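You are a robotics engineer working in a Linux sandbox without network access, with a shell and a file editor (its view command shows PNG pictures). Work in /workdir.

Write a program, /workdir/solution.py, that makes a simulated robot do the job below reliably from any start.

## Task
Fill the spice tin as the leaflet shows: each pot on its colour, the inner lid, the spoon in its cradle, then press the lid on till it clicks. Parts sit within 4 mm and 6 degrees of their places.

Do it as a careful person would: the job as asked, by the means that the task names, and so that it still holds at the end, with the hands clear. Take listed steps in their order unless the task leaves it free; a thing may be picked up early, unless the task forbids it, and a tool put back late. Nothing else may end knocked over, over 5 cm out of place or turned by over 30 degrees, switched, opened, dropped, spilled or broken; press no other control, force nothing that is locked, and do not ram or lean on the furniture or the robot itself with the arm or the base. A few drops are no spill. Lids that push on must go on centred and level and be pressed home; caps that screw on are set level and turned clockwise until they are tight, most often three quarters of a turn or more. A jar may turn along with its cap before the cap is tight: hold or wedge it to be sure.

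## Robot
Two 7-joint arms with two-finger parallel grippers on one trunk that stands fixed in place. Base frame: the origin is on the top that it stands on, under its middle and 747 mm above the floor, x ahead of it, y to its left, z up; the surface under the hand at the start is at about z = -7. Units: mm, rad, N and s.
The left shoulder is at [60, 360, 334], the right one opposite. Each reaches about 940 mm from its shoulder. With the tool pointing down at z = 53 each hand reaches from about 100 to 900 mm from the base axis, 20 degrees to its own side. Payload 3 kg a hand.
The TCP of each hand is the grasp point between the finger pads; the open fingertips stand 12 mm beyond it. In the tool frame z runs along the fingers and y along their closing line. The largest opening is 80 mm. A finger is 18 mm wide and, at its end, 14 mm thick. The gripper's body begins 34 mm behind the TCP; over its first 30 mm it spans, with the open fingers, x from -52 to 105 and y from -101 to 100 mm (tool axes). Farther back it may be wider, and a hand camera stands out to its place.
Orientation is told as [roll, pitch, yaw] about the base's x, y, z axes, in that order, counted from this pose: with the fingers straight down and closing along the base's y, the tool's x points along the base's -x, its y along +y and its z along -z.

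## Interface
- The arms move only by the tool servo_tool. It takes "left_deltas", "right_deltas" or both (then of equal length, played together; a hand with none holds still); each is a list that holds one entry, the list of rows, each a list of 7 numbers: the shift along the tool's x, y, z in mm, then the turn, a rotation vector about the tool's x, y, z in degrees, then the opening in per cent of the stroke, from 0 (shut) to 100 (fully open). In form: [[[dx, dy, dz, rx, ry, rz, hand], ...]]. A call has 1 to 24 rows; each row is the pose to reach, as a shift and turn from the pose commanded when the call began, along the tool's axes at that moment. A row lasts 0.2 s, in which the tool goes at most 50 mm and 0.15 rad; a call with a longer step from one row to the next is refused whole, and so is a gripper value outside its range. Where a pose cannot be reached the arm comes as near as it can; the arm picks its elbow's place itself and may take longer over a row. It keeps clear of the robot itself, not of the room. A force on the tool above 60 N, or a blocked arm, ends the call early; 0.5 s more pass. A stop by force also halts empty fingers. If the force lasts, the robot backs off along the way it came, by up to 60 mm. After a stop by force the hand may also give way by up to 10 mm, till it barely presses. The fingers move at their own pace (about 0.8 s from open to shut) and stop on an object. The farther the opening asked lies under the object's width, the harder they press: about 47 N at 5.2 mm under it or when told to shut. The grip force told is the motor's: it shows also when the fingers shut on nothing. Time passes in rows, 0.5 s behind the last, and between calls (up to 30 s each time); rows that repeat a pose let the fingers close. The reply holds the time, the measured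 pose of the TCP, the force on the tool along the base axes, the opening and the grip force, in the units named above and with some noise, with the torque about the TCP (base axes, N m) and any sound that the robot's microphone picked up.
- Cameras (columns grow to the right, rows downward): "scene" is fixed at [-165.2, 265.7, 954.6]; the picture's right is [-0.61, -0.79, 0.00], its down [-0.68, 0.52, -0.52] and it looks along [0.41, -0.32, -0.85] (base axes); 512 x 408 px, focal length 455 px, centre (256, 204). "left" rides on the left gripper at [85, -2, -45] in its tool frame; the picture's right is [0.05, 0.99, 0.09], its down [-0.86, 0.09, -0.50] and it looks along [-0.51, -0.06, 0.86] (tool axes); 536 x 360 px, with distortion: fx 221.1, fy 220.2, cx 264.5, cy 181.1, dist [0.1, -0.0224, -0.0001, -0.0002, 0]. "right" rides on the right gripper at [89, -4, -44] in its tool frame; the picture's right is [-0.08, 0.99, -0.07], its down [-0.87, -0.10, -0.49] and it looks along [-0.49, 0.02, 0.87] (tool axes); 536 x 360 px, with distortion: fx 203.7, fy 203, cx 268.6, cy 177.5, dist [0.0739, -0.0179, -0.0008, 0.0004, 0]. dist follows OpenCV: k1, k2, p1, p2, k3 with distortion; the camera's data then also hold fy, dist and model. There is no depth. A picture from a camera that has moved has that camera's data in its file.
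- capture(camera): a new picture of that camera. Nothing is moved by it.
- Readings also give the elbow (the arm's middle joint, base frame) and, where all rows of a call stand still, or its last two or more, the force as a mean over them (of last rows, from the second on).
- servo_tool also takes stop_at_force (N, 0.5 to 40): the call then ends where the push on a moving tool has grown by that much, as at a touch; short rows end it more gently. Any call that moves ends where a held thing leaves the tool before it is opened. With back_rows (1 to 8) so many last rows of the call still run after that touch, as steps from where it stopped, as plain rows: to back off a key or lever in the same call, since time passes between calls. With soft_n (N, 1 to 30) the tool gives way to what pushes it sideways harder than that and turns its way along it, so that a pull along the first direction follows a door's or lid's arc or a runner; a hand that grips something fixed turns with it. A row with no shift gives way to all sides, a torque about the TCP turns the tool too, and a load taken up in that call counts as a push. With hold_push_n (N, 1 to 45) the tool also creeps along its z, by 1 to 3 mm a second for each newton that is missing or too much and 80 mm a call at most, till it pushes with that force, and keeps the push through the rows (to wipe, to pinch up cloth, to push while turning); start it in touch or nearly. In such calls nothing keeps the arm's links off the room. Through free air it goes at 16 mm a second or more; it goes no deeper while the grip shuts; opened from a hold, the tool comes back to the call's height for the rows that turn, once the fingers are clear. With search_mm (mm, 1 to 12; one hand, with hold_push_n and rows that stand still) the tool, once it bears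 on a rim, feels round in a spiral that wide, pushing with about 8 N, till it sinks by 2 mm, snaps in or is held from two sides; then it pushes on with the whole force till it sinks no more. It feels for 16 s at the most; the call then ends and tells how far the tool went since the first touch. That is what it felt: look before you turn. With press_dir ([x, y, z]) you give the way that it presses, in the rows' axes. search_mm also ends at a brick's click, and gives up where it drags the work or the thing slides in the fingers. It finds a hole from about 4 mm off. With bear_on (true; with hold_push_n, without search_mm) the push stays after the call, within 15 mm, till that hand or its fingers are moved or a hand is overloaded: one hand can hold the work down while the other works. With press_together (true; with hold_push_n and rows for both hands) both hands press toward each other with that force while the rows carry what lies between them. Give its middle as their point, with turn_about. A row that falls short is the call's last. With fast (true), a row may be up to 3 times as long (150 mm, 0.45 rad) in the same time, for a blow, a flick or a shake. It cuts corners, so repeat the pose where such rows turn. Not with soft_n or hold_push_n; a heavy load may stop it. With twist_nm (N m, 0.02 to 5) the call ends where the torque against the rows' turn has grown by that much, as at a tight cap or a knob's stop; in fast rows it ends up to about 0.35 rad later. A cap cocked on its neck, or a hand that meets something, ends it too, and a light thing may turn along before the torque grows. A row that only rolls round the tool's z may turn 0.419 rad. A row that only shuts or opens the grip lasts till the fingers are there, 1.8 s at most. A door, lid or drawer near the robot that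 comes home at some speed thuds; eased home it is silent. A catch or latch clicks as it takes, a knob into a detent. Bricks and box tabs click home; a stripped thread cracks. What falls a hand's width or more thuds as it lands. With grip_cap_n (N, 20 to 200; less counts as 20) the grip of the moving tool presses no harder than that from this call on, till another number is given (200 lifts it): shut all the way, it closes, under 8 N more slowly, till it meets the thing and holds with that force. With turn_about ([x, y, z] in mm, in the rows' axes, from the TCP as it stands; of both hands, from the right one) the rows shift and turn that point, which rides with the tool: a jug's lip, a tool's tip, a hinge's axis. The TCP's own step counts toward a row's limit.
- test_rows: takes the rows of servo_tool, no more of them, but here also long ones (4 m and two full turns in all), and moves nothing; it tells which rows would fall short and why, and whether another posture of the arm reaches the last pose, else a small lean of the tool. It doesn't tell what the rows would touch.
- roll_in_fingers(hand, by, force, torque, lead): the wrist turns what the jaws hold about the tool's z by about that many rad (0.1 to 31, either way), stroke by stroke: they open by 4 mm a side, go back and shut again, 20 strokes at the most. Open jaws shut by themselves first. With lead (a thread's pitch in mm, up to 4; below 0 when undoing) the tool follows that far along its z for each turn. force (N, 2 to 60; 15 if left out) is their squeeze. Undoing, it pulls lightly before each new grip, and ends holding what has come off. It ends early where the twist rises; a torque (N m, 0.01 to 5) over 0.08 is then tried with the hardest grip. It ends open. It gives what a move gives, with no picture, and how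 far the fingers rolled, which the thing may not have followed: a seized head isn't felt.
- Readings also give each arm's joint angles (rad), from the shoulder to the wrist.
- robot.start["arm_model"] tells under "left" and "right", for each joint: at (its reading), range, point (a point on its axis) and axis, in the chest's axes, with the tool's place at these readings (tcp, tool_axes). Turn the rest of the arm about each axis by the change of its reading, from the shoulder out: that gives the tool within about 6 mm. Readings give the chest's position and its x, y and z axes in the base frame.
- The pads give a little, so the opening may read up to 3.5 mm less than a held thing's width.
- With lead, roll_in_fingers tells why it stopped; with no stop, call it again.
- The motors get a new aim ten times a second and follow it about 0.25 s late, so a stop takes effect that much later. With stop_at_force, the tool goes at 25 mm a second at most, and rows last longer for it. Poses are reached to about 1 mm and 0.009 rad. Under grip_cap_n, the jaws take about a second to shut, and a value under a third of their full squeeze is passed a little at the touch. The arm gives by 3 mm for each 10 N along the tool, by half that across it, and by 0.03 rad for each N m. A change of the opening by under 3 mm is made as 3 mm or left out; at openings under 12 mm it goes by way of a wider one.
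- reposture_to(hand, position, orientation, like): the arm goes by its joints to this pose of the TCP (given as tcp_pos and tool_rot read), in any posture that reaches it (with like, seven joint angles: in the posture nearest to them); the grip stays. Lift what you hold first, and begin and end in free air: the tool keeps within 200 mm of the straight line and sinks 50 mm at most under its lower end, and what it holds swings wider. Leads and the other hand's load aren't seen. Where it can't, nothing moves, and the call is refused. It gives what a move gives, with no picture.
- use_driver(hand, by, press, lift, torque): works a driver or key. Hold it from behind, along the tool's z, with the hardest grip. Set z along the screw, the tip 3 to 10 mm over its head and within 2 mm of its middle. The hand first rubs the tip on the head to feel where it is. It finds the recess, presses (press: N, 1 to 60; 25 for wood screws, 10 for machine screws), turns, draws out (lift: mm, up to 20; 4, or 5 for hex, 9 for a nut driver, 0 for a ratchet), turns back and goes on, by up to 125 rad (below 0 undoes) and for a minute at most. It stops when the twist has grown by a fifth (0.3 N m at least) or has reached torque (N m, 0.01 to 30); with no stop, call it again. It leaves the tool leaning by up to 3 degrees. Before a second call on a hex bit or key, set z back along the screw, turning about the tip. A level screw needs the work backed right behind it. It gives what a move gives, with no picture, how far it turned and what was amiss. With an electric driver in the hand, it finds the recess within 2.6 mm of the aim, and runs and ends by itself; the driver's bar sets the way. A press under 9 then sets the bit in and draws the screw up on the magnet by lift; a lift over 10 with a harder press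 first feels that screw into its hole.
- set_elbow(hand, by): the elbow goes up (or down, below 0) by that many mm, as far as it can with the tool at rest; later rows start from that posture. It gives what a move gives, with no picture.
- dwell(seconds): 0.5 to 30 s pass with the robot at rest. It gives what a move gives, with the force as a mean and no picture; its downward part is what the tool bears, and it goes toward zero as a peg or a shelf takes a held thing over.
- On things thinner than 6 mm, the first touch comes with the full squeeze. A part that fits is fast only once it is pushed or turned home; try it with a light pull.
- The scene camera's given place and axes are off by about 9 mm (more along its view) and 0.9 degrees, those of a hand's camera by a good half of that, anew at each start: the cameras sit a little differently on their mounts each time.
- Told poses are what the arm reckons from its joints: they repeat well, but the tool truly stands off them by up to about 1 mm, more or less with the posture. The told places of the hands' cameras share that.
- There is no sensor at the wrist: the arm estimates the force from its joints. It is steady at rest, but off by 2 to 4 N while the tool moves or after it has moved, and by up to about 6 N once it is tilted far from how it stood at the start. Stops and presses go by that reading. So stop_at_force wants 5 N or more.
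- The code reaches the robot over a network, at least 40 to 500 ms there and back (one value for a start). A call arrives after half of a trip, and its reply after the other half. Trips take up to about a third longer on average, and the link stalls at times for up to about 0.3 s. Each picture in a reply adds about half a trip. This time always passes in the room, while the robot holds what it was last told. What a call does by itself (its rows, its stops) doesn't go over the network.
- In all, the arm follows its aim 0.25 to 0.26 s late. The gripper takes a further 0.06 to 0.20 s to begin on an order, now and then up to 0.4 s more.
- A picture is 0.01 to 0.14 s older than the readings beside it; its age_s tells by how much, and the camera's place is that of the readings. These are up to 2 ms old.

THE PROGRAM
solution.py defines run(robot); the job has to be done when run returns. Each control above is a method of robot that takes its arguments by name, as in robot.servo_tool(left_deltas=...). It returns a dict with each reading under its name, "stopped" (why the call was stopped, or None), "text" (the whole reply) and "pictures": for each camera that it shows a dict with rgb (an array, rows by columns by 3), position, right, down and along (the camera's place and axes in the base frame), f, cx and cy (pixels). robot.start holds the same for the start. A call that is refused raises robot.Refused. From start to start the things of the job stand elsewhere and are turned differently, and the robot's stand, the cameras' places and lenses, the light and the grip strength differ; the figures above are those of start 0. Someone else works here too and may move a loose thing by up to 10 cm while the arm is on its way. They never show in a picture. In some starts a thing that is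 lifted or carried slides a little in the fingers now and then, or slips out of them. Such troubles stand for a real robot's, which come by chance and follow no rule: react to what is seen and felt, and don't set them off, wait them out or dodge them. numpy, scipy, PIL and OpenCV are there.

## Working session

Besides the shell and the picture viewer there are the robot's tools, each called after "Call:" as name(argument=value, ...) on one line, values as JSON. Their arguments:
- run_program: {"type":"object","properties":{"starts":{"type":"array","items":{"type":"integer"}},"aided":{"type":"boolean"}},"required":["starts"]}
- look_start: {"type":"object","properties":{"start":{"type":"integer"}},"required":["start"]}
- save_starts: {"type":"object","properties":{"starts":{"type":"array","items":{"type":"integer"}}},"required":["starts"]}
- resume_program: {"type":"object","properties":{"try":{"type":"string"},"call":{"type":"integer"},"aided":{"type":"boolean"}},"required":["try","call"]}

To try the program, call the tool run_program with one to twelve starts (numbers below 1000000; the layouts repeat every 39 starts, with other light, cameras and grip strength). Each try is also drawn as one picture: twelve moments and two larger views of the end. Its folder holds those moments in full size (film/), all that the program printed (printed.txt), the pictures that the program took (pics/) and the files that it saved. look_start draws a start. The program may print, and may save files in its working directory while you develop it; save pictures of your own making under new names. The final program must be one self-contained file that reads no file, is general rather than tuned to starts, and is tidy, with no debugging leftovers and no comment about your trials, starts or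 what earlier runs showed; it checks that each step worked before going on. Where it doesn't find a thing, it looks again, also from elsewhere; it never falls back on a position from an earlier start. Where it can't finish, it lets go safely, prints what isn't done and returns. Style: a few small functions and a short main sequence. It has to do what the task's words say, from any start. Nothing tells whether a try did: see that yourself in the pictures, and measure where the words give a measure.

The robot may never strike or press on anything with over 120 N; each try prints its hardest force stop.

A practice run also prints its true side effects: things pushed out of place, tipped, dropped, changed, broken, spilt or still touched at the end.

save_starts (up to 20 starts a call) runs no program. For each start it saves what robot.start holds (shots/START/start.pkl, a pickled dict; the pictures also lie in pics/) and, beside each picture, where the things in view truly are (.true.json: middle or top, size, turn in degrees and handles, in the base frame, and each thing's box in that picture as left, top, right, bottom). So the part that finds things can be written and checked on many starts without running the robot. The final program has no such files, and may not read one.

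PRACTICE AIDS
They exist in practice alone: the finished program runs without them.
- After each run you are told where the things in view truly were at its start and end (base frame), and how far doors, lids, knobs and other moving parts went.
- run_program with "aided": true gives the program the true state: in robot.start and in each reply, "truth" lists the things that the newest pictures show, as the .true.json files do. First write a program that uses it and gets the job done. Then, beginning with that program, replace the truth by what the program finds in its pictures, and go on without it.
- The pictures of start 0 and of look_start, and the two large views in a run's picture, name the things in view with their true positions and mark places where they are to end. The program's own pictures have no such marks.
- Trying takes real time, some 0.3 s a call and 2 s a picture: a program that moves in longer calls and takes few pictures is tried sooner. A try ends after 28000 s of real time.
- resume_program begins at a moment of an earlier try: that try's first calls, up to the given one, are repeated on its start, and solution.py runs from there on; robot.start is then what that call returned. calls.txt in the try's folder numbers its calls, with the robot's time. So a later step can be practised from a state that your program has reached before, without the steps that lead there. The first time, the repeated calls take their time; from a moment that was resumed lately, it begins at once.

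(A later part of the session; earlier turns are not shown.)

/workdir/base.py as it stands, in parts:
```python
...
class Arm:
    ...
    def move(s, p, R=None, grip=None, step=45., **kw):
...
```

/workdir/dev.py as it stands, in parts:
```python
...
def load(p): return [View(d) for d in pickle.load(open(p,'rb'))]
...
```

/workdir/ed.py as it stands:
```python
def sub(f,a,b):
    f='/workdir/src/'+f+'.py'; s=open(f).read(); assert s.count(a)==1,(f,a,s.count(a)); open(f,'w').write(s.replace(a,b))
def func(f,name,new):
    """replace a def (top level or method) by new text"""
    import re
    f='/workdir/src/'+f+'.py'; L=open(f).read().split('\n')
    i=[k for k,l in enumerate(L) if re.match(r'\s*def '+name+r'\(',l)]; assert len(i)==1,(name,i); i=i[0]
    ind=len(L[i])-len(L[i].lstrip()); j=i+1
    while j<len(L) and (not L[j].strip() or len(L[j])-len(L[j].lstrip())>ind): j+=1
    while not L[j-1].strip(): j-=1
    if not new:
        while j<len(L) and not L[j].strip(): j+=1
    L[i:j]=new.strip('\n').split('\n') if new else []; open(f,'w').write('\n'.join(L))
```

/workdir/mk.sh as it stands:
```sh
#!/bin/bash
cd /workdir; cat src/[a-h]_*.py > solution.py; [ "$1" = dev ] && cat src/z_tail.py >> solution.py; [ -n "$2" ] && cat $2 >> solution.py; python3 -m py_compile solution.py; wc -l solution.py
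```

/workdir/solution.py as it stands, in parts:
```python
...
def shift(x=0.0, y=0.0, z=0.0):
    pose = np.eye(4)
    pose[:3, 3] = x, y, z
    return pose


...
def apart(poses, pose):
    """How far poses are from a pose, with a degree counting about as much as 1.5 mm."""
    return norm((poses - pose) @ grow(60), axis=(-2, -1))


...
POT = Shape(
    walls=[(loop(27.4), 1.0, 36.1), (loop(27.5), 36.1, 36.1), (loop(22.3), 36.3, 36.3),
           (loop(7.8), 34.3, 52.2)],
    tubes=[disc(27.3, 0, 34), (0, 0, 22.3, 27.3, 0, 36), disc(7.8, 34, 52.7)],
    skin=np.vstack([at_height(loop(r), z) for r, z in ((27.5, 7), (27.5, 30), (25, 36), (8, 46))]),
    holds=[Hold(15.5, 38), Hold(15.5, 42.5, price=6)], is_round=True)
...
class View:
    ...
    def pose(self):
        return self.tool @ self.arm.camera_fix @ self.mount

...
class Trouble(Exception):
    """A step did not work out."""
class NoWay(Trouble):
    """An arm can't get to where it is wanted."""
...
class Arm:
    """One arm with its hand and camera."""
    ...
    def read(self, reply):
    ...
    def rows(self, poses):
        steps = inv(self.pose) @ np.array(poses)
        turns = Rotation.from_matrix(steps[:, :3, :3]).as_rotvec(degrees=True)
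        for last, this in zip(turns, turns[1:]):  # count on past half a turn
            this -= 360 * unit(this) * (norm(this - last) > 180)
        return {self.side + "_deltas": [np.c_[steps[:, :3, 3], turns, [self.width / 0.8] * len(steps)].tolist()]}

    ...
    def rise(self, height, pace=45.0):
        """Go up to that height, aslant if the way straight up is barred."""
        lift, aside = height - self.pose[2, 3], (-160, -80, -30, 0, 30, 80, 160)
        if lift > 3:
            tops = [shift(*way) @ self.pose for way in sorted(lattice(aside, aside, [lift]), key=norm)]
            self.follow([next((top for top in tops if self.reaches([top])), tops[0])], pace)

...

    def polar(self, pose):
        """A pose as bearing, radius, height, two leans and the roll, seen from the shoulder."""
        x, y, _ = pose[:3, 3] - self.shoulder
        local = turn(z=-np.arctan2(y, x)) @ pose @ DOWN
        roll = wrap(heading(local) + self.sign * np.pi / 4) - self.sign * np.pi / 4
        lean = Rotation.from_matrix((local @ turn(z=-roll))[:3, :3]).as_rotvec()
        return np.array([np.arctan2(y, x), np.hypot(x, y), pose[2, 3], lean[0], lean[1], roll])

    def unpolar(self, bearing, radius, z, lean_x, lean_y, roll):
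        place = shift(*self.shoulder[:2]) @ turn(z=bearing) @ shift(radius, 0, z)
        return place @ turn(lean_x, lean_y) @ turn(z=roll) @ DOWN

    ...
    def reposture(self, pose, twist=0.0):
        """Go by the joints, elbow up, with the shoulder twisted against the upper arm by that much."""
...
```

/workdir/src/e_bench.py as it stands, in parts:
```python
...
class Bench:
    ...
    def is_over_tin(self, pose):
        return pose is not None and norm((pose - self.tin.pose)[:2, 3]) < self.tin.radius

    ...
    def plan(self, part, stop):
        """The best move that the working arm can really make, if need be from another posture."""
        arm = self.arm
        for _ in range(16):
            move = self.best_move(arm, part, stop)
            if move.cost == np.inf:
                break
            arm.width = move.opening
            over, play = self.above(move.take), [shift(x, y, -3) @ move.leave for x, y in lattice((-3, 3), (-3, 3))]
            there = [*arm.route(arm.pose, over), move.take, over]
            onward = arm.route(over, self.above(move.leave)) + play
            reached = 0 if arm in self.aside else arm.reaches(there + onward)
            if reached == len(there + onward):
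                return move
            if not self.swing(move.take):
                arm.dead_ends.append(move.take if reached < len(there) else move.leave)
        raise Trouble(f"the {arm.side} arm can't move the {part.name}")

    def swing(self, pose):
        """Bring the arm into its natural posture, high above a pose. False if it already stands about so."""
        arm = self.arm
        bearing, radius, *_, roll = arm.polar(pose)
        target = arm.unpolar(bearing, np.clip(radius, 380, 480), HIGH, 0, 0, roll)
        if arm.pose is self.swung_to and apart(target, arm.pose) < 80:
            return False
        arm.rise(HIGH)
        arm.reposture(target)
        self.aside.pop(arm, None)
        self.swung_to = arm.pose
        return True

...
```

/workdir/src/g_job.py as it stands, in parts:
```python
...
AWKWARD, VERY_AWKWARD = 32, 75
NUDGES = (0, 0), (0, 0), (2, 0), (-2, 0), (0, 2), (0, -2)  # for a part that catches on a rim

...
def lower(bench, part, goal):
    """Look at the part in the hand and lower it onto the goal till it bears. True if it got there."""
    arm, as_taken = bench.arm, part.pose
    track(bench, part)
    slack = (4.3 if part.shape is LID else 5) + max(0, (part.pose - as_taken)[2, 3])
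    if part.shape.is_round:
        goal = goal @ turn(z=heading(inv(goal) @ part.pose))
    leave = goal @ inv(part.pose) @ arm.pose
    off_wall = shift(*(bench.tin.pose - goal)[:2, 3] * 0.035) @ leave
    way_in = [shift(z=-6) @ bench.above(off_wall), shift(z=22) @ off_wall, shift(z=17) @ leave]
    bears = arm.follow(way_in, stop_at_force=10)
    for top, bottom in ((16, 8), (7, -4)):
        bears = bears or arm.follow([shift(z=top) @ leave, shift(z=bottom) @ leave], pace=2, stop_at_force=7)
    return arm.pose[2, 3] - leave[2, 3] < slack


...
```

```bash
cd /workdir && for s in 1036 1064; do L=runs/041_start$s/log.txt; n=$(grep -n "PUT spoon" $L | head -1 | cut -d: -f1); sed -n "$((n-6)),$((n+10))p" $L | cut -c1-260; echo; done
```

```text
 453.8      servo r [302.3  -6.8 108.4] rot [ -0.  -1. 149.] F [ 1.2 -1.8 -2. ] w 25.2 q [ 1.   0.1 -0.1  2.6  0.   0.4 -1.7] 
 455.4      servo r [302.4  -7.1 145.9] rot [ -0.  -1. 149.] F [ 0.  -1.3 -1.2] w 25.2 q [ 1.   0.  -0.1  2.6  0.   0.5 -1.7] 
 455.4   track #68 ok sc0.66 mm0.08 inner lid c[303.   -6.9  76. ] yaw-91.1 tilt0.0 ERR [-0.   0.1  0. ] dyaw -0.1 ttilt 0 (0.1s)
 455.4   seated? True [0.6 0.6] (0.0s)
 455.4   track #68 ok sc0.81 mm0.25 tin c[302.6  -6.4  45.8] yaw-90.3 tilt0.0 ERR [ 0.6  0.6 -0.2] dyaw 0.7 ttilt 0 (0.8s)
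 455.4   seated? True [0.6 0.9] (0.0s)
 455.4 PUT spoon
 455.4   seated? False [205.5   0.5] (0.0s)
 455.4   move left (0.1s)
 458.4      servo r [303.3  -7.6 319.2] rot [ -0.  -1. 149.] F [ 0.4 -2.2 -1.9] w 25.2 q [ 1.  -0.3 -0.   2.5 -0.   1.  -1.6] 
 461.8      repos r [ 459.6 -676.9  320.1] rot [  0.  -0. -38.] F [ 0.9 -1.8 -1.6] w 25.2 q [ 0.5 -0.2 -1.1  2.2 -0.2  1.   0.2] 
 465.6      repos l [ 191.3 -101.9  320.2] rot [ -0.   0. -92.] F [-1.4 -0.6 -0.3] w 23.2 q [ 1.3 -0.2 -0.   2.3 -0.   1.  -0.3] 
 468.7      servo l [ 218.8 -202.2  145.3] rot [  0.  10. -92.] F [-0.7 -1.8  1.1] w 26.2 q [ 1.3  0.4 -0.   1.9 -0.1  0.9 -0.2] 
 468.7   track #69 ok sc0.46 mm0.13 spoon c[ 218.9 -199.8   21.3] yaw-91.0 tilt0.0 ERR [-0.1  0.2  0.3] dyaw -0.0 ttilt 0 (0.1s)
 471.5      servo l [ 219.4 -201.1  145.6] rot [ -0.  10. -91.] F [-0.6 -1.3  0.3] w 26.2 q [ 1.3  0.4 -0.   2.  -0.1  0.9 -0.2] 
 475.4      servo l [ 218.5 -206.8   65. ] rot [  0.  10. -91.] F [-0.4 -0.4  1.1] w 26.2 q [ 1.3  0.6  0.   1.9 -0.1  0.8 -0.2] 
 475.4   track #70 ok sc0.54 mm0.17 spoon c[ 218.8 -199.9   21.3] yaw-90.9 tilt0.0 ERR [-0.2  0.1  0.3] dyaw 0.1 ttilt 0 (0.1s)

 383.2      servo l [322.3 -91.2 110.2] rot [  0. -10. 161.] F [-0.8 -0.5  1.1] w 25.9 q [-0.1  0.7  1.1  2.2 -0.7  0.9 -2. ] 
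 384.5      servo l [322.1 -91.1 151.1] rot [  0. -10. 161.] F [-0.9  0.3  0.2] w 25.9 q [-0.1  0.6  1.2  2.2 -0.6  0.9 -2. ] 
 384.5   track #60 ok sc0.69 mm0.12 inner lid c[317.3 -89.5  78. ] yaw-93.7 tilt0.0 ERR [0.3 1.5 0. ] dyaw 0.3 ttilt 0 (0.1s)
 384.5   seated? True [0.8 1. ] (0.0s)
 384.5   track #60 ok sc0.51 mm0.25 tin c[318.1 -89.2  46.1] yaw-92.7 tilt0.0 ERR [2.1 1.8 0.1] dyaw 0.3 ttilt 0 (0.8s)
 384.5   seated? True [0.9 1. ] (0.0s)
 384.5 PUT spoon
 384.5   seated? False [212.2   0.9] (0.0s)
 384.5   move right (0.1s)
 387.1      servo l [322.3 -92.5 320.3] rot [  0. -10. 161.] F [-0.9 -0.8 -0.6] w 25.9 q [-0.5  0.5  1.6  2.  -0.4  1.3 -2.1] 
 392.2      repos l [520.9 579.1 319.7] rot [ 0. -0. 26.] F [ 0.  -0.6  0.2] w 25.9 q [ 0.7 -0.2 -1.1  2.2 -0.2  1.   0.2] 
 395.1      repos r [ 407.8 -206.3  319.9] rot [-0. -0. 87.] F [ 2.4 -0.1  0.3] w 79.9 q [ 0.4 -0.5  0.   2.6  0.   1.  -1.1] 
 398.3      servo r [ 224.2 -288.2  150.8] rot [-0. 45. 87.] F [2.4 1.7 1. ] w 26.4 q [ 0.7 -0.4  0.1  3.  -0.5  1.2 -0.3] 
 398.3   track #61 ok sc0.49 mm0.22 spoon c[ 224.8 -286.5   20.3] yaw-91.8 tilt0.0 ERR [ 0.8 -0.5  0.3] dyaw 1.2 ttilt 0 (0.1s)
 400.6      servo r [ 225.4 -288.5  150.3] rot [ 0. 45. 88.] F [1.7 0.5 0.7] w 26.4 q [ 0.9 -0.4 -0.   3.  -0.5  1.2 -0.3] 
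 405.1      servo r [ 224.6 -265.5   56.4] rot [ 0. 45. 88.] F [1.7 1.8 1.8] w 26.4 q [ 0.9  0.1 -0.   2.9 -0.6  0.9 -0.1] 
 405.1   track #62 ok sc0.57 mm0.34 spoon c[ 224.6 -286.    20.3] yaw-91.7 tilt0.0 ERR [ 0.6 -0.   0.3] dyaw 1.3 ttilt 0 (0.1s)
```

```bash
cd /workdir && sed -n '100,160p' runs/040_start1037/calls.txt | tr '\n' ';'; echo; python3 - <<'EOF'
import glob,json,os,numpy as np
for f in sorted(glob.glob('/workdir/runs/040_start1037/pics/*.json')):
    n=int(os.path.basename(f).split('_')[0])
    if 100<n<185: d=json.load(open(f)); print(os.path.basename(f),np.round(d['position']),np.round(d['along'],2))
EOF
L=runs/041_start1037/log.txt; n=$(grep -n "PUT red" $L | head -1 | cut -d: -f1); sed -n "$n,$((n+24))p" $L | cut -c1-260
```

```text
100 157.7 s servo_tool;101 159.3 s servo_tool;102 160.3 s servo_tool;103 160.4 s test_rows;104 161.8 s servo_tool;105 161.9 s test_rows;106 165.0 s servo_tool;107 165.1 s capture;108 168.5 s servo_tool;109 170.1 s servo_tool;110 172.3 s servo_tool;111 173.7 s servo_tool;112 174.7 s servo_tool;113 174.8 s capture;114 174.9 s test_rows;115 176.1 s servo_tool;116 176.2 s capture;117 176.9 s test_rows;118 178.3 s servo_tool;119 181.4 s reposture_to;120 184.9 s reposture_to;121 185.1 s test_rows;122 185.2 s test_rows;123 185.3 s test_rows;124 187.3 s servo_tool;125 187.4 s capture;126 187.6 s test_rows;127 187.7 s test_rows;128 189.5 s servo_tool;129 192.8 s servo_tool;130 193.8 s servo_tool;131 194.8 s servo_tool;132 194.9 s capture;133 195.0 s test_rows;134 196.8 s servo_tool;135 196.9 s capture;136 197.1 s test_rows;137 201.2 s servo_tool;138 201.3 s capture;139 201.5 s test_rows;140 206.9 s servo_tool;141 208.7 s servo_tool;142 208.8 s capture;143 211.0 s test_rows;144 211.1 s test_rows;145 216.6 s servo_tool;146 216.7 s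 capture;147 217.0 s test_rows;148 217.1 s test_rows;149 218.9 s servo_tool;150 221.8 s servo_tool;151 221.8 s capture;152 225.0 s servo_tool;153 226.6 s servo_tool;154 227.6 s servo_tool;155 227.7 s test_rows;156 229.0 s servo_tool;157 229.1 s test_rows;158 233.3 s servo_tool;159 233.6 s capture;160 233.7 s test_rows;
101_left.json [374.  61. 285.] [ 0.16 -0.07 -0.98]
104_left.json [230. -24. 263.] [ 0.58  0.23 -0.78]
108_left.json [493. 119. 301.] [-0.24 -0.33 -0.91]
112_left.json [321.  56. 186.] [ 0.48 -0.09 -0.87]
118_left.json [321.  54. 130.] [ 0.48 -0.09 -0.87]
127_left.json [205.  23. 185.] [ 0.33 -0.37 -0.87]
134_left.json [206.  22. 128.] [ 0.33 -0.36 -0.87]
137_left.json [205.  22. 186.] [ 0.33 -0.36 -0.87]
147_right.json [ 80. 132. 140.] [ 0.2  0.9 -0.4]
155_right.json [ 77. 121. 161.] [ 0.21  0.89 -0.39]
158_right.json [129.  74. 235.] [-0.11  0.73 -0.68]
161_right.json [332. 270. 212.] [-0.87 -0.13 -0.48]
166_right.json [126. 231. 329.] [ 0.07 -0.03 -1.  ]
170_right.json [175. 162. 140.] [-0.67  0.63 -0.4 ]
176_right.json [184. 151.  85.] [-0.66  0.64 -0.4 ]
 163.2 PUT red pot
 163.2   seated? False [321.1   0. ] (0.0s)
 163.2   move right (0.1s)
 165.7      servo l [256.4 -56.3 320. ] rot [  -0.   11. -114.] F [-0.1 -0.8  0.2] w 23.2 q [ 0.8 -0.2  0.4  2.3 -0.1  1.2 -0.8] 
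 168.9      repos l [499.3 619.2 320.3] rot [-0.  0. 30.] F [-0.7 -0.9 -0.5] w 23.2 q [ 0.6 -0.2 -1.1  2.2 -0.2  1.   0.2] 
 172.1      repos r [ 92.2 118.6 319.7] rot [ 0.  0. 95.] F [ 0.5 -1.2  1.2] w 80.0 q [ 1.5 -0.2  0.   2.3  0.   1.  -0.2] 
 174.2      servo r [101.  230.7 141.4] rot [  0. -28.  95.] F [ 0.4 -5.1  0.3] w 29.6 q [ 1.3  0.4  0.2  2.4  0.3 -0.1 -0.5] 
 174.2   track #29 ok sc0.69 mm0.21 red pot c[101.1 230.2  30.7] yaw5.0 tilt0.0 ERR [ 0.1  0.2 -1.3] ttilt 0 (0.1s)
 176.5      servo r [101.4 230.2 139.6] rot [ -0. -28.  95.] F [-0.8 -2.8 -0.2] w 29.6 q [ 1.3  0.4  0.3  2.4  0.3 -0.1 -0.5] 
 179.4      servo r [102.4 214.6  84. ] rot [ -0. -28.  95.] F [ 0.9 -2.9 -0.1] w 29.6 q [ 1.2  0.5  0.3  2.4  0.3 -0.2 -0.5] 
 179.4   track #30 ok sc0.67 mm0.25 red pot c[101.3 229.9  30.7] yaw6.3 tilt0.0 ERR [ 0.3 -0.1 -1.3] ttilt 0 (0.1s)
 182.4      servo r [101.3 229.8  56.3] rot [  0. -28.  96.] F [ 0.7 -5.  -1.2] w 29.6 q [ 1.2  0.6  0.3  2.3  0.3 -0.2 -0.5] 
 183.8      servo r [101.  230.   56.4] rot [  0. -28.  96.] F [ 0.  -2.7  0.2] w 14.0 q [ 1.2  0.6  0.3  2.3  0.3 -0.2 -0.5] 
 184.8      servo r [100.9 229.5  67.9] rot [  0. -28.  96.] F [-0.8 -3.7 -1.1] w 14.0 q [ 1.2  0.6  0.3  2.3  0.3 -0.2 -0.5] 
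 186.3      servo r [101.1 229.3 140.6] rot [  0. -28.  96.] F [ 0.3 -3.9 -1.3] w 14.0 q [ 1.2  0.4  0.3  2.4  0.3 -0.1 -0.5] 
 189.9      servo r [306.2 -16.3 139.4] rot [  0. -28.  36.] F [ 0.1 -2.7 -0.9] w 14.0 q [ 1.3  0.1 -0.1  2.8  1.  -0.3 -0.4] 
 189.9   track #31 LOST sc0.00 mm-1.00 tin c[258.  -51.5  40.7] yaw-84.1 tilt0.0 ERR [-1.   0.5 -0.3] dyaw -0.1 ttilt 0 (0.0s)
 189.9   track #31 LOST sc0.00 mm-1.00 tin c[258.  -51.5  40.7] yaw-84.1 tilt0.0 ERR [-1.   0.5 -0.3] dyaw -0.1 ttilt 0 (0.0s)
 194.6      servo r [270.6 -31.4 211.2] rot [ 0. 20. 57.] F [ 1.7 -1.7 -0.3] w 14.0 q [ 2.7  0.6 -1.7  2.4  0.5  1.3 -0.4] 
 194.6   track #32 ok sc0.72 mm0.25 tin c[259.1 -50.8  40.7] yaw-84.1 tilt0.0 ERR [ 0.1  1.2 -0.3] dyaw -0.1 ttilt 0 (0.2s)
 198.1      servo r [307.3 -16.1 140. ] rot [  0. -28.  36.] F [-0.4 -0.4 -2.4] w 14.0 q [ 2.5  0.4 -1.2  2.6  1.9  0.  -1.2] 
 198.1   track held #33 ok sc0.60 mm-1.00 red pot c[308.1 -15.4 115.1] yaw-84.4 tilt0.9 ERR [0.1 0.6 0.1] ttilt 1 (0.1s)
 201.5      servo r [307.4 -16.7  75.5] rot [ -0. -27.  36.] F [-1.1 -3.  -1.8] w 14.0 q [ 2.4  0.7 -1.   2.6  2.2  0.3 -1.2] 
 203.0      servo r [307.3 -16.2  67.7] rot [  1. -27.  36.] F [-0.1 -1.7 -0.8] w 14.0 q [ 2.3  0.7 -1.   2.6  2.2  0.3 -1.2] 
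 205.0      servo r [306.7 -16.6  60. ] rot [  1. -28.  36.] F [ 0.  -3.1  0.4] w 14.0 q [ 2.3  0.7 -1.   2.5  2.3  0.3 -1.3] stopped in row 7 (right hand): TOUCH
```

```bash
cd /workdir && cat > tmp/e91.py <<'EOF'
from ed import *
sub('d_arm', '''    def polar(self, pose):
''', '''    def feel_in(self):
        """Press lightly downward and circle till the held thing sinks into its hole."""
        down = (-self.pose[2, :3]).tolist()
        self.read(self.robot.servo_tool(**self.rows([self.pose] * 3), hold_push_n=8, search_mm=5, press_dir=down))

    def polar(self, pose):
''')
sub('g_job', '''    return arm.pose[2, 3] - leave[2, 3] < slack
''', '''    if part.shape is POT and bench.is_over_tin(goal) and slack <= (arm.pose - leave)[2, 3] < slack + 10:
        arm.feel_in()
    return (arm.pose - leave)[2, 3] < slack
''')
sub('g_job', '''NUDGES = (0, 0), (0, 0), (2, 0), (-2, 0), (0, 2), (0, -2)  # for a part that catches on a rim''',
 '''NUDGES = (0, 0), (0, 0), (2.3, 0), (-1.2, 2), (-1.2, -2), (1.2, 2), (-2.3, 0), (1.2, -2)  # for a part that catches''')
sub('e_bench', '''            if not self.swing(move.take):
                arm.dead_ends.append(move.take if reached < len(there) else move.leave)
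''', '''            arm.dead_ends.append(move.take if reached < len(there) else move.leave)
            if self.swing(move.take):
                arm.dead_ends.pop()
''')
sub('e_bench', '''        """Bring the arm into its natural posture, high above a pose. False if it already stands about so."""
        arm = self.arm
        bearing, radius, *_, roll = arm.polar(pose)
        target = arm.unpolar(bearing, np.clip(radius, 380, 480), HIGH, 0, 0, roll)
        if arm.pose is self.swung_to and apart(target, arm.pose) < 80:
            return False
        arm.rise(HIGH)
        arm.reposture(target)
''', '''        """Bring the arm into its natural posture, high above a pose or short of it. False if it already stands so."""
        arm = self.arm
        bearing, radius, *_, roll = arm.polar(pose)
        over, short = (arm.unpolar(share * bearing, np.clip(radius, 380, 480), HIGH, 0, 0, roll) for share in (1, 0.6))
        if arm.pose is self.swung_to and min(apart(over, arm.pose), apart(short, arm.pose)) < 80:
            return False
        arm.rise(HIGH)
        try:
            arm.reposture(over)
        except NoWay:
            arm.reposture(short)
''')
EOF
PYTHONPATH=. python3 tmp/e91.py && cat > tmp/x8.py <<'EOF'

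# aim every pot 3.5 mm off, and refuse every wide swing once
_lower0 = lower
_rng = np.random.default_rng(3)
def lower(bench, part, goal):
    a = _rng.uniform(0, 6.28)
    return _lower0(bench, part, shift(3.5 * np.cos(a), 3.5 * np.sin(a)) @ goal if part.shape is POT else goal)
_rep0 = Arm.reposture
def _rep(self, pose, twist=0.0):
    if twist == 0 and -self.sign * self.polar(pose)[0] > 1.2: raise NoWay('test refusal')
    return _rep0(self, pose, twist)
Arm.reposture = _rep
EOF
./mk.sh; awk 'length>120' solution.py; ./mk.sh dev tmp/x8.py
```

```text
1358 solution.py
1437 solution.py
```

Call:
run_program(starts=[1048,1037,1036,53], aided=true)

```text
start 1048: the program ran to its end; ended at 805 s after 492 calls; force stops 0; side effects: none; picture: runs/044_start1048/film.png
truly, at the start (base frame, mm): yellow spice pot middle [361.0, 738.0, 20.0], turned -2.0 degrees; red spice pot middle [395.0, 508.0, 32.0], turned -58.0 degrees; green spice pot middle [429.0, 587.0, 32.0], turned -162.0 degrees; black spice pot middle [237.0, 670.0, 32.0], turned 25.0 degrees; blue spice pot middle [543.0, 712.0, 20.0], turned -119.0 degrees; orange spice pot middle [342.0, 633.0, 32.0], turned 173.0 degrees; purple spice pot middle [244.0, 548.0, 32.0], turned -96.0 degrees; flat inner lid middle [439.0, 123.0, 15.0], turned -130.0 degrees; brass spice spoon middle [260.0, 143.0, 16.0], turned -92.0 degrees; spice tin lid middle [249.0, -120.0, 24.0], turned -37.0 degrees; leaflet middle [668.0, 259.0, 126.0], turned -92.0 degrees; white prep board middle [376.0, 264.0, 3.0], turned -92.0 degrees; steel spice tin middle [350.0, 342.0, 43.0], turned -92.0 degrees
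truly, at the end (base frame, mm): spice tin lid middle [349.0, 342.0, 92.0], turned 7.0 degrees; steel spice tin middle [349.0, 342.0, 43.0], turned -92.0 degrees; white prep board middle [376.0, 264.0, 3.0], turned -92.0 degrees; green t-shirt middle [417.0, -403.0, -4.0], its own corners (two of the hem, then the upper outer ends) [[259.0, -602.0, -5.0], [560.0, -613.0, -4.0], [651.0, -310.0, -4.0], [190.0, -294.0, -4.0]], the middle of its top edge [423.0, -223.0, -5.0], 100% lying open; leaflet middle [668.0, 259.0, 126.0], turned -92.0 degrees
Mishap with the green pot: the left arm stopped: stopped in row 8 (left hand): the held thing left the tool; the commanded pose is now the measured one.
Mishap with the black pot: the way to the black pot has changed.
Mishap with the spoon: the left arm stopped: stopped in row 5 (left hand): the held thing left the tool; the commanded pose is now the measured one.
Mishap with the spoon: the fingers missed the spoon.
Done: the tin is filled and its lid has clicked home.

start 1037: the program ran to its end; ended at 643 s after 445 calls; force stops 0; side effects: none; picture: runs/044_start1037/film.png
truly, at the start (base frame, mm): yellow spice pot middle [374.0, 296.0, 32.0], turned 52.0 degrees; red spice pot middle [101.0, 230.0, 32.0], turned -29.0 degrees; green spice pot middle [219.0, 127.0, 32.0], turned -147.0 degrees; black spice pot middle [259.0, 309.0, 26.0], turned 71.0 degrees; blue spice pot middle [335.0, 149.0, 32.0], turned -57.0 degrees; orange spice pot middle [200.0, 251.0, 32.0], turned 70.0 degrees; purple spice pot middle [408.0, 30.0, 32.0], turned 129.0 degrees; flat inner lid middle [378.0, -258.0, 15.0], turned -121.0 degrees; brass spice spoon middle [200.0, -255.0, 17.0], turned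 -84.0 degrees; spice tin lid middle [271.0, -553.0, 26.0], turned 163.0 degrees; leaflet middle [573.0, -116.0, 128.0], turned -86.0 degrees; white prep board middle [294.0, -123.0, 4.0], turned -84.0 degrees; steel spice tin middle [259.0, -52.0, 41.0], turned -84.0 degrees
truly, at the end (base frame, mm): red spice pot middle [320.0, -12.0, 35.0], turned -82.0 degrees; green spice pot middle [271.0, 20.0, 35.0], turned -155.0 degrees; blue spice pot middle [214.0, -66.0, 35.0], turned -77.0 degrees; orange spice pot middle [264.0, -99.0, 35.0], turned 32.0 degrees; purple spice pot middle [268.0, -39.0, 35.0], turned 104.0 degrees; flat inner lid middle [267.0, -38.0, 72.0], turned -94.0 degrees; brass spice spoon middle [222.0, -35.0, 72.0], turned -94.0 degrees; spice tin lid middle [267.0, -40.0, 87.0], turned -130.0 degrees; steel spice tin middle [267.0, -40.0, 41.0], turned -93.0 degrees; white prep board middle [294.0, -123.0, 4.0], turned -84.0 degrees; leaflet middle [573.0, -116.0, 128.0], turned -86.0 degrees; wooden tasting tray middle [407.0, 868.0, 5.0], turned -84.0 degrees; blue ramekin middle [489.0, 917.0, 22.0], turned -84.0 degrees
Mishap with the orange pot: the right arm stopped: stopped in row 4 (right hand): the held thing left the tool; the commanded pose is now the measured one.
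Done: the tin is filled and its lid has clicked home.

start 1036: the program ran to its end; ended at 624 s after 414 calls; force stops 0; side effects: none; picture: runs/044_start1036/film.png
truly, at the start (base frame, mm): yellow spice pot middle [356.0, 173.0, 36.0], turned -90.0 degrees; red spice pot middle [440.0, 203.0, 36.0], turned -175.0 degrees; green spice pot middle [424.0, 382.0, 25.0], turned -48.0 degrees; black spice pot middle [219.0, 320.0, 36.0], turned -36.0 degrees; blue spice pot middle [248.0, 144.0, 36.0], turned -46.0 degrees; orange spice pot middle [349.0, 294.0, 36.0], turned 37.0 degrees; purple spice pot middle [318.0, 395.0, 25.0], turned 105.0 degrees; flat inner lid middle [370.0, -224.0, 20.0], turned -179.0 degrees; brass spice spoon middle [219.0, -200.0, 21.0], turned -91.0 degrees; spice tin lid middle [238.0, -479.0, 29.0], turned 5.0 degrees; leaflet middle [614.0, -85.0, 132.0], turned -91.0 degrees; steel spice tin middle [302.0, -6.0, 46.0], turned -91.0 degrees; white prep board middle [329.0, -81.0, 9.0], turned -91.0 degrees
truly, at the end (base frame, mm): flat inner lid middle [306.0, -3.0, 76.0], turned -95.0 degrees; brass spice spoon middle [261.0, 2.0, 77.0], turned -95.0 degrees; spice tin lid middle [305.0, -3.0, 92.0], turned 72.0 degrees; steel spice tin middle [305.0, -3.0, 46.0], turned -95.0 degrees; white prep board middle [330.0, -81.0, 9.0], turned -91.0 degrees; leaflet middle [614.0, -85.0, 132.0], turned -91.0 degrees; white spoon middle [552.0, 900.0, 9.0], turned -89.0 degrees; wooden tasting tray middle [563.0, 907.0, 9.0], turned -104.0 degrees; blue ramekin middle [636.0, 927.0, 24.0], turned -91.0 degrees
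Mishap with the yellow pot: the way to the yellow pot has changed.
Done: the tin is filled and its lid has clicked home.

start 53: the program ran to its end; ended at 616 s after 408 calls; force stops 0; side effects: none; picture: runs/044_start53/film.png
truly, at the start (base frame, mm): yellow spice pot middle [486.0, -8.0, 38.0], turned -170.0 degrees; green spice pot middle [267.0, 302.0, 38.0], turned -72.0 degrees; black spice pot middle [383.0, 358.0, 26.0], turned 119.0 degrees; blue spice pot middle [414.0, 190.0, 38.0], turned -154.0 degrees; orange spice pot middle [159.0, 186.0, 38.0], turned -90.0 degrees; purple spice pot middle [419.0, 272.0, 38.0], turned 92.0 degrees; flat inner lid middle [437.0, -258.0, 20.0], turned 10.0 degrees; brass spice spoon middle [261.0, -250.0, 22.0], turned -83.0 degrees; spice tin lid middle [326.0, -469.0, 33.0], turned -32.0 degrees; leaflet middle [644.0, -80.0, 132.0], turned -84.0 degrees
truly, at the end (base frame, mm): flat inner lid middle [323.0, -31.0, 80.0], turned -90.0 degrees; brass spice spoon middle [275.0, -30.0, 81.0], turned -90.0 degrees; spice tin lid middle [323.0, -30.0, 97.0], turned -19.0 degrees; steel spice tin middle [323.0, -30.0, 48.0], turned -89.0 degrees; white prep board middle [357.0, -112.0, 9.0], turned -83.0 degrees; white spoon middle [422.0, 848.0, 9.0], turned -69.0 degrees; wooden tasting tray middle [431.0, 858.0, 9.0], turned -84.0 degrees; leaflet middle [644.0, -80.0, 132.0], turned -84.0 degrees
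Done: the tin is filled and its lid has clicked home.
```

```bash
cd /workdir && ./mk.sh; for s in 1048 1037 1036 53; do echo == $s; grep "since the first\|lower\|TROUBLE" runs/044_start$s/log.txt | sed 's/rot.*w .* q \[[^]]*\]//; s/the commanded pose.*//; s/the \(left\|right\) tool went since the first touch//; s/stopped in row//' | cut -c1-170; done; grep "tin c" runs/044_start1037/log.txt | awk '{print $1,$8,$9,$10,$11,$12}' | tr '\n' ';' | cut -c1-1500
```

```text
1358 solution.py
== 1048
 132.0      servo l [350.6 342.9  60.9]  : [-1.6, 0.0, -7.9] |  3 (left hand): it sank and bears again, or is held from two sides; 
 132.0   lower ok dz 0.4 (0.1s)
 162.4   lower ok dz 1.1 (0.1s)
 201.4      servo l [406.  308.   59.1]  : [-1.9, 3.5, -10.1] |  3 (left hand): it sank and bears again, or is held from two sides; 
 201.4   lower ok dz 1.2 (0.1s)
 238.4      servo l [346.9 275.8  60.5]  : [0.9, 2.4, -8.1] |  3 (left hand): it sank and bears again, or is held from two sides; 
 238.4   lower ok dz 0.9 (0.1s)
 263.1 TROUBLE the left arm stopped:  8 (left hand): the held thing left the tool; 
 339.0      servo l [352.6 406.9  61.1]  : [-6.6, 0.0, -10.0] |  3 (left hand): it sank and bears again, or is held from two sides; 
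 339.0   lower ok dz 1.4 (0.1s)
 377.9      servo l [292.3 314.1  60.4]  : [1.0, 0.9, -7.2] |  3 (left hand): it sank and bears again, or is held from two sides; 
 377.9   lower ok dz 0.8 (0.1s)
 392.8 TROUBLE the way to the black pot has changed
 477.3      servo l [294.3 376.3  60.9]  : [1.4, 0.4, -7.6] |  3 (left hand): it sank and bears again, or is held from two sides; 
 477.3   lower ok dz 0.1 (0.1s)
 567.4   lower ok dz 0.7 (0.1s)
 592.0 TROUBLE the left arm stopped:  5 (left hand): the held thing left the tool; 
 649.3 TROUBLE the fingers missed the spoon
 701.8 TROUBLE test refusal
 733.2   lower ok dz 2.6 (0.1s)
 785.1   lower ok dz 1.2 (0.1s)
== 1037
 155.1      servo l [262.4 -44.2  58.5]  : [0.9, 5.5, -0.2]
 155.1   lower ok dz 1.0 (0.1s)
 175.9 TROUBLE test refusal
 213.4   lower ok dz 0.7 (0.1s)
 290.8   lower ok dz 0.8 (0.1s)
 326.1 TROUBLE the right arm stopped:  4 (right hand): the held thing left the tool; 
 385.1      servo r [264.5 -99.3  57.5]  : [3.3, 5.6, -0.3]
 385.1   lower ok dz -0.1 (0.1s)
 431.4      servo r [271.4  21.4  57.9]  : [-0.1, -0.1, -6.2] |  3 (right hand): it sank and bears again, or is held from two sides; 
 431.4   lower ok dz 0.4 (0.1s)
 464.5      servo r [215.3 -65.   59. ]  : [1.4, -0.2, -7.0] |  3 (right hand): it sank and bears again, or is held from two sides; 
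 464.5   lower ok dz 0.7 (0.1s)
 499.8      servo r [216.6  -6.8  60.6]  : [1.9, 0.0, -7.5] |  3 (right hand): it sank and bears again, or is held from two sides; 
 499.8   lower ok dz 0.3 (0.1s)
 544.6   lower ok dz 0.1 (0.1s)
 576.4   lower ok dz 3.0 (0.1s)
 623.8   lower ok dz 1.3 (0.1s)
== 1036
 153.4   lower ok dz -0.1 (0.1s)
 190.9      servo l [357.   25.4  62.2]  : [0.1, -0.3, -6.2] |  3 (left hand): it sank and bears again, or is held from two sides; 
 190.9   lower ok dz -0.2 (0.1s)
 206.9 TROUBLE the way to the yellow pot has changed
 253.6      servo l [355.7 -36.6  61.9]  : [-1.3, 0.9, -8.0] |  3 (left hand): it sank and bears again, or is held from two sides; 
 253.6   lower ok dz -0.1 (0.1s)
 290.7      servo l [302.8 -65.3  63.1]  : [0.9, 1.1, -7.4] |  3 (left hand): it sank and bears again, or is held from two sides; 
 290.7   lower ok dz -0.3 (0.1s)
 331.1      servo l [306.7  53.8  62.1]  : [-2.3, -2.0, -9.1] |  3 (left hand): it sank and bears again, or is held from two sides; 
 331.1   lower ok dz -0.2 (0.1s)
 383.4      servo l [252.8 -28.2  63.5]  : [2.8, 5.4, -0.1]
 383.4   lower ok dz -0.2 (0.1s)
 415.0 TROUBLE test refusal
 447.5   lower ok dz 0.9 (0.1s)
 495.1   lower ok dz 0.0 (0.1s)
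 505.8 TROUBLE test refusal
 539.6   lower ok dz 2.5 (0.1s)
 601.2   lower ok dz 0.2 (0.1s)
== 53
 164.8      servo l [323.8 -31.3  64.3]  : [1.7, 5.6, -0.3]
 164.8   lower ok dz 0.2 (0.1s)
 187.9 TROUBLE test refusal
 221.7   lower ok dz -0.5 (0.0s)
 278.7   lower ok dz 0.3 (0.0s)
 314.1   lower ok dz 0.4 (0.1s)
 348.8   lower ok dz 0.6 (0.1s)
 398.4      servo r [269.8 -60.7  65.3]  : [0.3, -0.2, -7.0] |  3 (right hand): it sank and bears again, or is held from two sides; 
 398.4   lower ok dz 0.5 (0.1s)
 437.4      servo r [267.    1.8  66.4]  : [0.9, -0.9, -7.7] |  3 (right hand): it sank and bears again, or is held from two sides; 
 437.4   lower ok dz 0.4 (0.1s)
 488.2   lower ok dz 0.5 (0.1s)
 502.2 TROUBLE test refusal
 534.3   lower ok dz 3.7 (0.1s)
 589.6   lower ok dz 0.3 (0.1s)
23.6 40.4] yaw35.9 tilt0.0 ERR [;79.9 41. ] yaw36.0 tilt0.0 ERR;found tilt0.0 ERR [-0.4 0.9 0.;131.0 c[258.1 -51.5 41. ] yaw-84.1;170.3 c[261.9 -45.2 41. ] yaw-90.3;198.3 c[261.9 -45.2 41. ] yaw-90.3;198.3 c[261.9 -45.2 41. ] yaw-90.3;202.4 c[262.4 -44.8 41. ] yaw-90.4;233.9 c[262.9 -43. 41. ] yaw-89.1;283.5 c[262.2 -42.5 41. ] yaw-89.1;306.8 c[263.5 -44.4 41. ] yaw-89.8;337.3 c[264.4 -44.8 41. ] yaw-90.1;360.0 c[263.3 -43.9 41. ] yaw-89.7;400.8 c[266.3 -40.6 41. ] yaw-92.0;422.4 c[267.1 -40.6 41. ] yaw-92.3;435.6 c[268. -39.3 41. ] yaw-92.8;455.1 c[267.8 -39.4 41. ] yaw-92.7;468.3 c[267.7 -39.4 41. ] yaw-92.8;490.5 c[267. -39.1 41. ] yaw-92.9;503.6 c[266.8 -39. 41. ] yaw-92.7;517.0 c[267. -39. 41.] yaw-92.8 tilt0.0;548.4 c[266.9 -39.7 41. ] yaw-93.4;569.9 c[266.2 -39.3 41. ] yaw-93.4;580.8 c[266.7 -39.2 41. ] yaw-93.7;594.1 c[267.1 -38.8 41. ] yaw-93.6;
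```

```bash
cd /workdir && cat > tmp/e92.py <<'EOF'
from ed import *
sub('d_arm', '''    def feel_in(self):
        """Press lightly downward and circle till the held thing sinks into its hole."""
        down = (-self.pose[2, :3]).tolist()
        self.read(self.robot.servo_tool(**self.rows([self.pose] * 3), hold_push_n=8, search_mm=5, press_dir=down))
''', '''    def bear_down(self, **options):
        """Press the held thing lightly straight down."""
        down = (-self.pose[2, :3]).tolist()
        self.read(self.robot.servo_tool(**self.rows([self.pose] * 3), hold_push_n=9, press_dir=down, **options))
''')
sub('g_job', '''    if part.shape is POT and bench.is_over_tin(goal) and slack <= (arm.pose - leave)[2, 3] < slack + 10:
        arm.feel_in()
''', '''    for feeling in ({}, {"search_mm": 5}):  # a pot on its well's rim is pushed, then circled till it sinks
        if part.shape is POT and bench.is_over_tin(goal) and slack <= (arm.pose - leave)[2, 3] < slack + 10:
            arm.bear_down(**feeling)
''')
EOF
PYTHONPATH=. python3 tmp/e92.py && cp tmp/x8.py tmp/x9.py && cat >> tmp/x9.py <<'EOF'
_layer0 = put_in_layer
def put_in_layer(bench, layer):
    _layer0(bench, layer)
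    raise Trouble('test ends')
EOF
./mk.sh; awk 'length>120' solution.py; ./mk.sh dev tmp/x9.py
```

```text
1359 solution.py
1442 solution.py
```

Call:
run_program(starts=[1048,1037,1036,53], aided=true)

```text
start 1048: the program ran to its end; ended at 588 s after 352 calls; force stops 0; side effects: none; picture: runs/045_start1048/film.png
truly, at the start (base frame, mm): yellow spice pot middle [361.0, 738.0, 20.0], turned -2.0 degrees; red spice pot middle [395.0, 508.0, 32.0], turned -58.0 degrees; green spice pot middle [429.0, 587.0, 32.0], turned -162.0 degrees; black spice pot middle [237.0, 670.0, 32.0], turned 25.0 degrees; blue spice pot middle [543.0, 712.0, 20.0], turned -119.0 degrees; orange spice pot middle [342.0, 633.0, 32.0], turned 173.0 degrees; purple spice pot middle [244.0, 548.0, 32.0], turned -96.0 degrees; flat inner lid middle [439.0, 123.0, 15.0], turned -130.0 degrees; brass spice spoon middle [260.0, 143.0, 16.0], turned -92.0 degrees; spice tin lid middle [249.0, -120.0, 24.0], turned -37.0 degrees; leaflet middle [668.0, 259.0, 126.0], turned -92.0 degrees; white prep board middle [376.0, 264.0, 3.0], turned -92.0 degrees; steel spice tin middle [350.0, 342.0, 43.0], turned -92.0 degrees
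truly, at the end (base frame, mm): yellow spice pot middle [403.0, 306.0, 36.0], turned 3.0 degrees; red spice pot middle [405.0, 371.0, 36.0], turned -54.0 degrees; green spice pot middle [348.0, 402.0, 36.0], turned 166.0 degrees; black spice pot middle [291.0, 371.0, 36.0], turned 21.0 degrees; blue spice pot middle [291.0, 306.0, 36.0], turned -109.0 degrees; orange spice pot middle [347.0, 273.0, 36.0], turned 152.0 degrees; purple spice pot middle [349.0, 338.0, 36.0], turned -115.0 degrees; flat inner lid middle [439.0, 123.0, 15.0], turned -130.0 degrees; brass spice spoon middle [260.0, 143.0, 16.0], turned -92.0 degrees; spice tin lid middle [249.0, -120.0, 24.0], turned -37.0 degrees; steel spice tin middle [348.0, 338.0, 43.0], turned -90.0 degrees; white prep board middle [376.0, 264.0, 3.0], turned -92.0 degrees; green t-shirt middle [417.0, -403.0, -4.0], its own corners (two of the hem, then the upper outer ends) [[259.0, -602.0, -5.0], [560.0, -613.0, -4.0], [651.0, -310.0, -4.0], [190.0, -294.0, -4.0]], the middle of its top edge [423.0, -223.0, -5.0], 100% lying open; leaflet middle [668.0, 259.0, 126.0], turned -92.0 degrees
Mishap with the red pot: the way to the red pot has changed.
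Stopped: test ends. Not put in: inner lid, spoon, lid.

start 1037: the program ran to its end; ended at 390 s after 284 calls; force stops 0; side effects: none; picture: runs/045_start1037/film.png
truly, at the start (base frame, mm): yellow spice pot middle [374.0, 296.0, 32.0], turned 52.0 degrees; red spice pot middle [101.0, 230.0, 32.0], turned -29.0 degrees; green spice pot middle [219.0, 127.0, 32.0], turned -147.0 degrees; black spice pot middle [259.0, 309.0, 26.0], turned 71.0 degrees; blue spice pot middle [335.0, 149.0, 32.0], turned -57.0 degrees; orange spice pot middle [200.0, 251.0, 32.0], turned 70.0 degrees; purple spice pot middle [408.0, 30.0, 32.0], turned 129.0 degrees; flat inner lid middle [378.0, -258.0, 15.0], turned -121.0 degrees; brass spice spoon middle [200.0, -255.0, 17.0], turned -84.0 degrees; spice tin lid middle [271.0, -553.0, 26.0], turned 163.0 degrees; leaflet middle [573.0, -116.0, 128.0], turned -86.0 degrees; white prep board middle [294.0, -123.0, 4.0], turned -84.0 degrees; steel spice tin middle [259.0, -52.0, 41.0], turned -84.0 degrees
truly, at the end (base frame, mm): yellow spice pot middle [312.0, -76.0, 35.0], turned 74.0 degrees; red spice pot middle [307.0, -16.0, 35.0], turned -69.0 degrees; green spice pot middle [254.0, 9.0, 35.0], turned -144.0 degrees; black spice pot middle [204.0, -24.0, 35.0], turned 80.0 degrees; blue spice pot middle [209.0, -84.0, 35.0], turned -68.0 degrees; orange spice pot middle [263.0, -110.0, 35.0], turned 47.0 degrees; purple spice pot middle [260.0, -50.0, 35.0], turned 102.0 degrees; flat inner lid middle [378.0, -258.0, 15.0], turned -121.0 degrees; brass spice spoon middle [200.0, -255.0, 17.0], turned -84.0 degrees; spice tin lid middle [271.0, -553.0, 26.0], turned 163.0 degrees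; steel spice tin middle [259.0, -51.0, 41.0], turned -85.0 degrees; white prep board middle [294.0, -123.0, 4.0], turned -84.0 degrees; leaflet middle [573.0, -116.0, 128.0], turned -86.0 degrees; wooden tasting tray middle [407.0, 868.0, 5.0], turned -84.0 degrees; blue ramekin middle [489.0, 917.0, 22.0], turned -84.0 degrees
Stopped: test ends. Not put in: inner lid, spoon, lid.

start 1036: the program ran to its end; ended at 418 s after 283 calls; force stops 0; side effects: none; picture: runs/045_start1036/film.png
truly, at the start (base frame, mm): yellow spice pot middle [356.0, 173.0, 36.0], turned -90.0 degrees; red spice pot middle [440.0, 203.0, 36.0], turned -175.0 degrees; green spice pot middle [424.0, 382.0, 25.0], turned -48.0 degrees; black spice pot middle [219.0, 320.0, 36.0], turned -36.0 degrees; blue spice pot middle [248.0, 144.0, 36.0], turned -46.0 degrees; orange spice pot middle [349.0, 294.0, 36.0], turned 37.0 degrees; purple spice pot middle [318.0, 395.0, 25.0], turned 105.0 degrees; flat inner lid middle [370.0, -224.0, 20.0], turned -179.0 degrees; brass spice spoon middle [219.0, -200.0, 21.0], turned -91.0 degrees; spice tin lid middle [238.0, -479.0, 29.0], turned 5.0 degrees; leaflet middle [614.0, -85.0, 132.0], turned -91.0 degrees; steel spice tin middle [302.0, -6.0, 46.0], turned -91.0 degrees; white prep board middle [329.0, -81.0, 9.0], turned -91.0 degrees
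truly, at the end (base frame, mm): yellow spice pot middle [356.0, -37.0, 40.0], turned -93.0 degrees; red spice pot middle [358.0, 24.0, 40.0], turned 155.0 degrees; green spice pot middle [307.0, 54.0, 40.0], turned -59.0 degrees; black spice pot middle [254.0, 26.0, 40.0], turned -27.0 degrees; blue spice pot middle [252.0, -35.0, 40.0], turned -146.0 degrees; orange spice pot middle [303.0, -66.0, 40.0], turned -35.0 degrees; purple spice pot middle [306.0, -5.0, 40.0], turned 73.0 degrees; flat inner lid middle [370.0, -224.0, 20.0], turned -179.0 degrees; brass spice spoon middle [219.0, -200.0, 21.0], turned -91.0 degrees; spice tin lid middle [238.0, -479.0, 29.0], turned 5.0 degrees; steel spice tin middle [305.0, -6.0, 46.0], turned -91.0 degrees; white prep board middle [329.0, -81.0, 9.0], turned -91.0 degrees; leaflet middle [614.0, -85.0, 132.0], turned -91.0 degrees; white spoon middle [552.0, 900.0, 9.0], turned -89.0 degrees; wooden tasting tray middle [563.0, 907.0, 9.0], turned -104.0 degrees; blue ramekin middle [636.0, 927.0, 24.0], turned -91.0 degrees
Stopped: test ends. Not put in: inner lid, spoon, lid.

start 53: the program ran to its end; ended at 476 s after 303 calls; force stops 0; side effects: none; picture: runs/045_start53/film.png
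truly, at the start (base frame, mm): yellow spice pot middle [486.0, -8.0, 38.0], turned -170.0 degrees; green spice pot middle [267.0, 302.0, 38.0], turned -72.0 degrees; black spice pot middle [383.0, 358.0, 26.0], turned 119.0 degrees; blue spice pot middle [414.0, 190.0, 38.0], turned -154.0 degrees; orange spice pot middle [159.0, 186.0, 38.0], turned -90.0 degrees; purple spice pot middle [419.0, 272.0, 38.0], turned 92.0 degrees; flat inner lid middle [437.0, -258.0, 20.0], turned 10.0 degrees; brass spice spoon middle [261.0, -250.0, 22.0], turned -83.0 degrees; spice tin lid middle [326.0, -469.0, 33.0], turned -32.0 degrees; leaflet middle [644.0, -80.0, 132.0], turned -84.0 degrees
truly, at the end (base frame, mm): yellow spice pot middle [377.0, -65.0, 42.0], turned -40.0 degrees; red spice pot middle [372.0, 1.0, 42.0], turned -122.0 degrees; green spice pot middle [315.0, 27.0, 42.0], turned -82.0 degrees; black spice pot middle [261.0, -10.0, 42.0], turned -178.0 degrees; blue spice pot middle [266.0, -73.0, 42.0], turned -159.0 degrees; orange spice pot middle [324.0, -101.0, 42.0], turned -95.0 degrees; purple spice pot middle [321.0, -37.0, 42.0], turned 90.0 degrees; flat inner lid middle [437.0, -258.0, 20.0], turned 10.0 degrees; brass spice spoon middle [261.0, -250.0, 22.0], turned -83.0 degrees; spice tin lid middle [326.0, -469.0, 33.0], turned -32.0 degrees; steel spice tin middle [320.0, -37.0, 48.0], turned -85.0 degrees; white prep board middle [357.0, -112.0, 9.0], turned -83.0 degrees; wooden tasting tray middle [431.0, 858.0, 9.0], turned -84.0 degrees; leaflet middle [644.0, -80.0, 132.0], turned -84.0 degrees
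Stopped: test ends. Not put in: inner lid, spoon, lid.
```

```bash
cd /workdir && ./mk.sh; for s in 1048 1037 1036 53; do echo "== $s"; grep "since the first\|lower" runs/045_start$s/log.txt | sed 's/.*first touch: \(\[[^]]*\]\).*/feel\1/; s/.*lower \(.*\) (.*/\1/' | tr '\n' ';'; echo; done; rm -rf src_bak45; cp -r src src_bak45; cp solution.py tmp/solution_045.py; tail -3 solution.py; grep -c "_log\|truth" solution.py
```

```text
1359 solution.py
== 1048
feel[-1.3, -0.6, -7.8];ok dz 1.1;ok dz 1.4;feel[-0.1, 4.3, -9.9];ok dz 1.5;feel[1.7, 2.3, -8.9];ok dz 0.8;feel[-14.1, -1.0, -8.6];ok dz 3.4;feel[0.7, 0.3, -6.9];ok dz 0.8;feel[1.0, 0.5, -7.6];ok dz 0.0;
== 1037
feel[-0.8, 0.1, -6.9];ok dz 0.7;feel[0.1, -0.3, -6.6];ok dz 1.1;feel[0.1, 1.0, -6.7];ok dz 0.5;ok dz 2.1;feel[-0.3, -1.0, -7.0];ok dz 0.5;feel[1.0, -0.5, -6.6];ok dz 0.7;feel[1.6, -0.6, -7.0];ok dz 0.9;
== 1036
ok dz 0.1;feel[0.1, -0.2, -6.8];ok dz -0.8;ok dz 3.6;feel[0.5, 0.7, -6.8];ok dz -0.1;ok dz 2.9;feel[0.6, -1.1, -6.6];ok dz -0.6;ok dz 0.9;
== 53
ok dz 0.4;ok dz 0.5;ok dz 0.3;ok dz 0.2;ok dz 0.9;ok dz 3.2;ok dz 5.3;
            back_off(bench)
    with suppress(Trouble, robot.Refused):
        bench.arm.rise(HIGH)
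0
```

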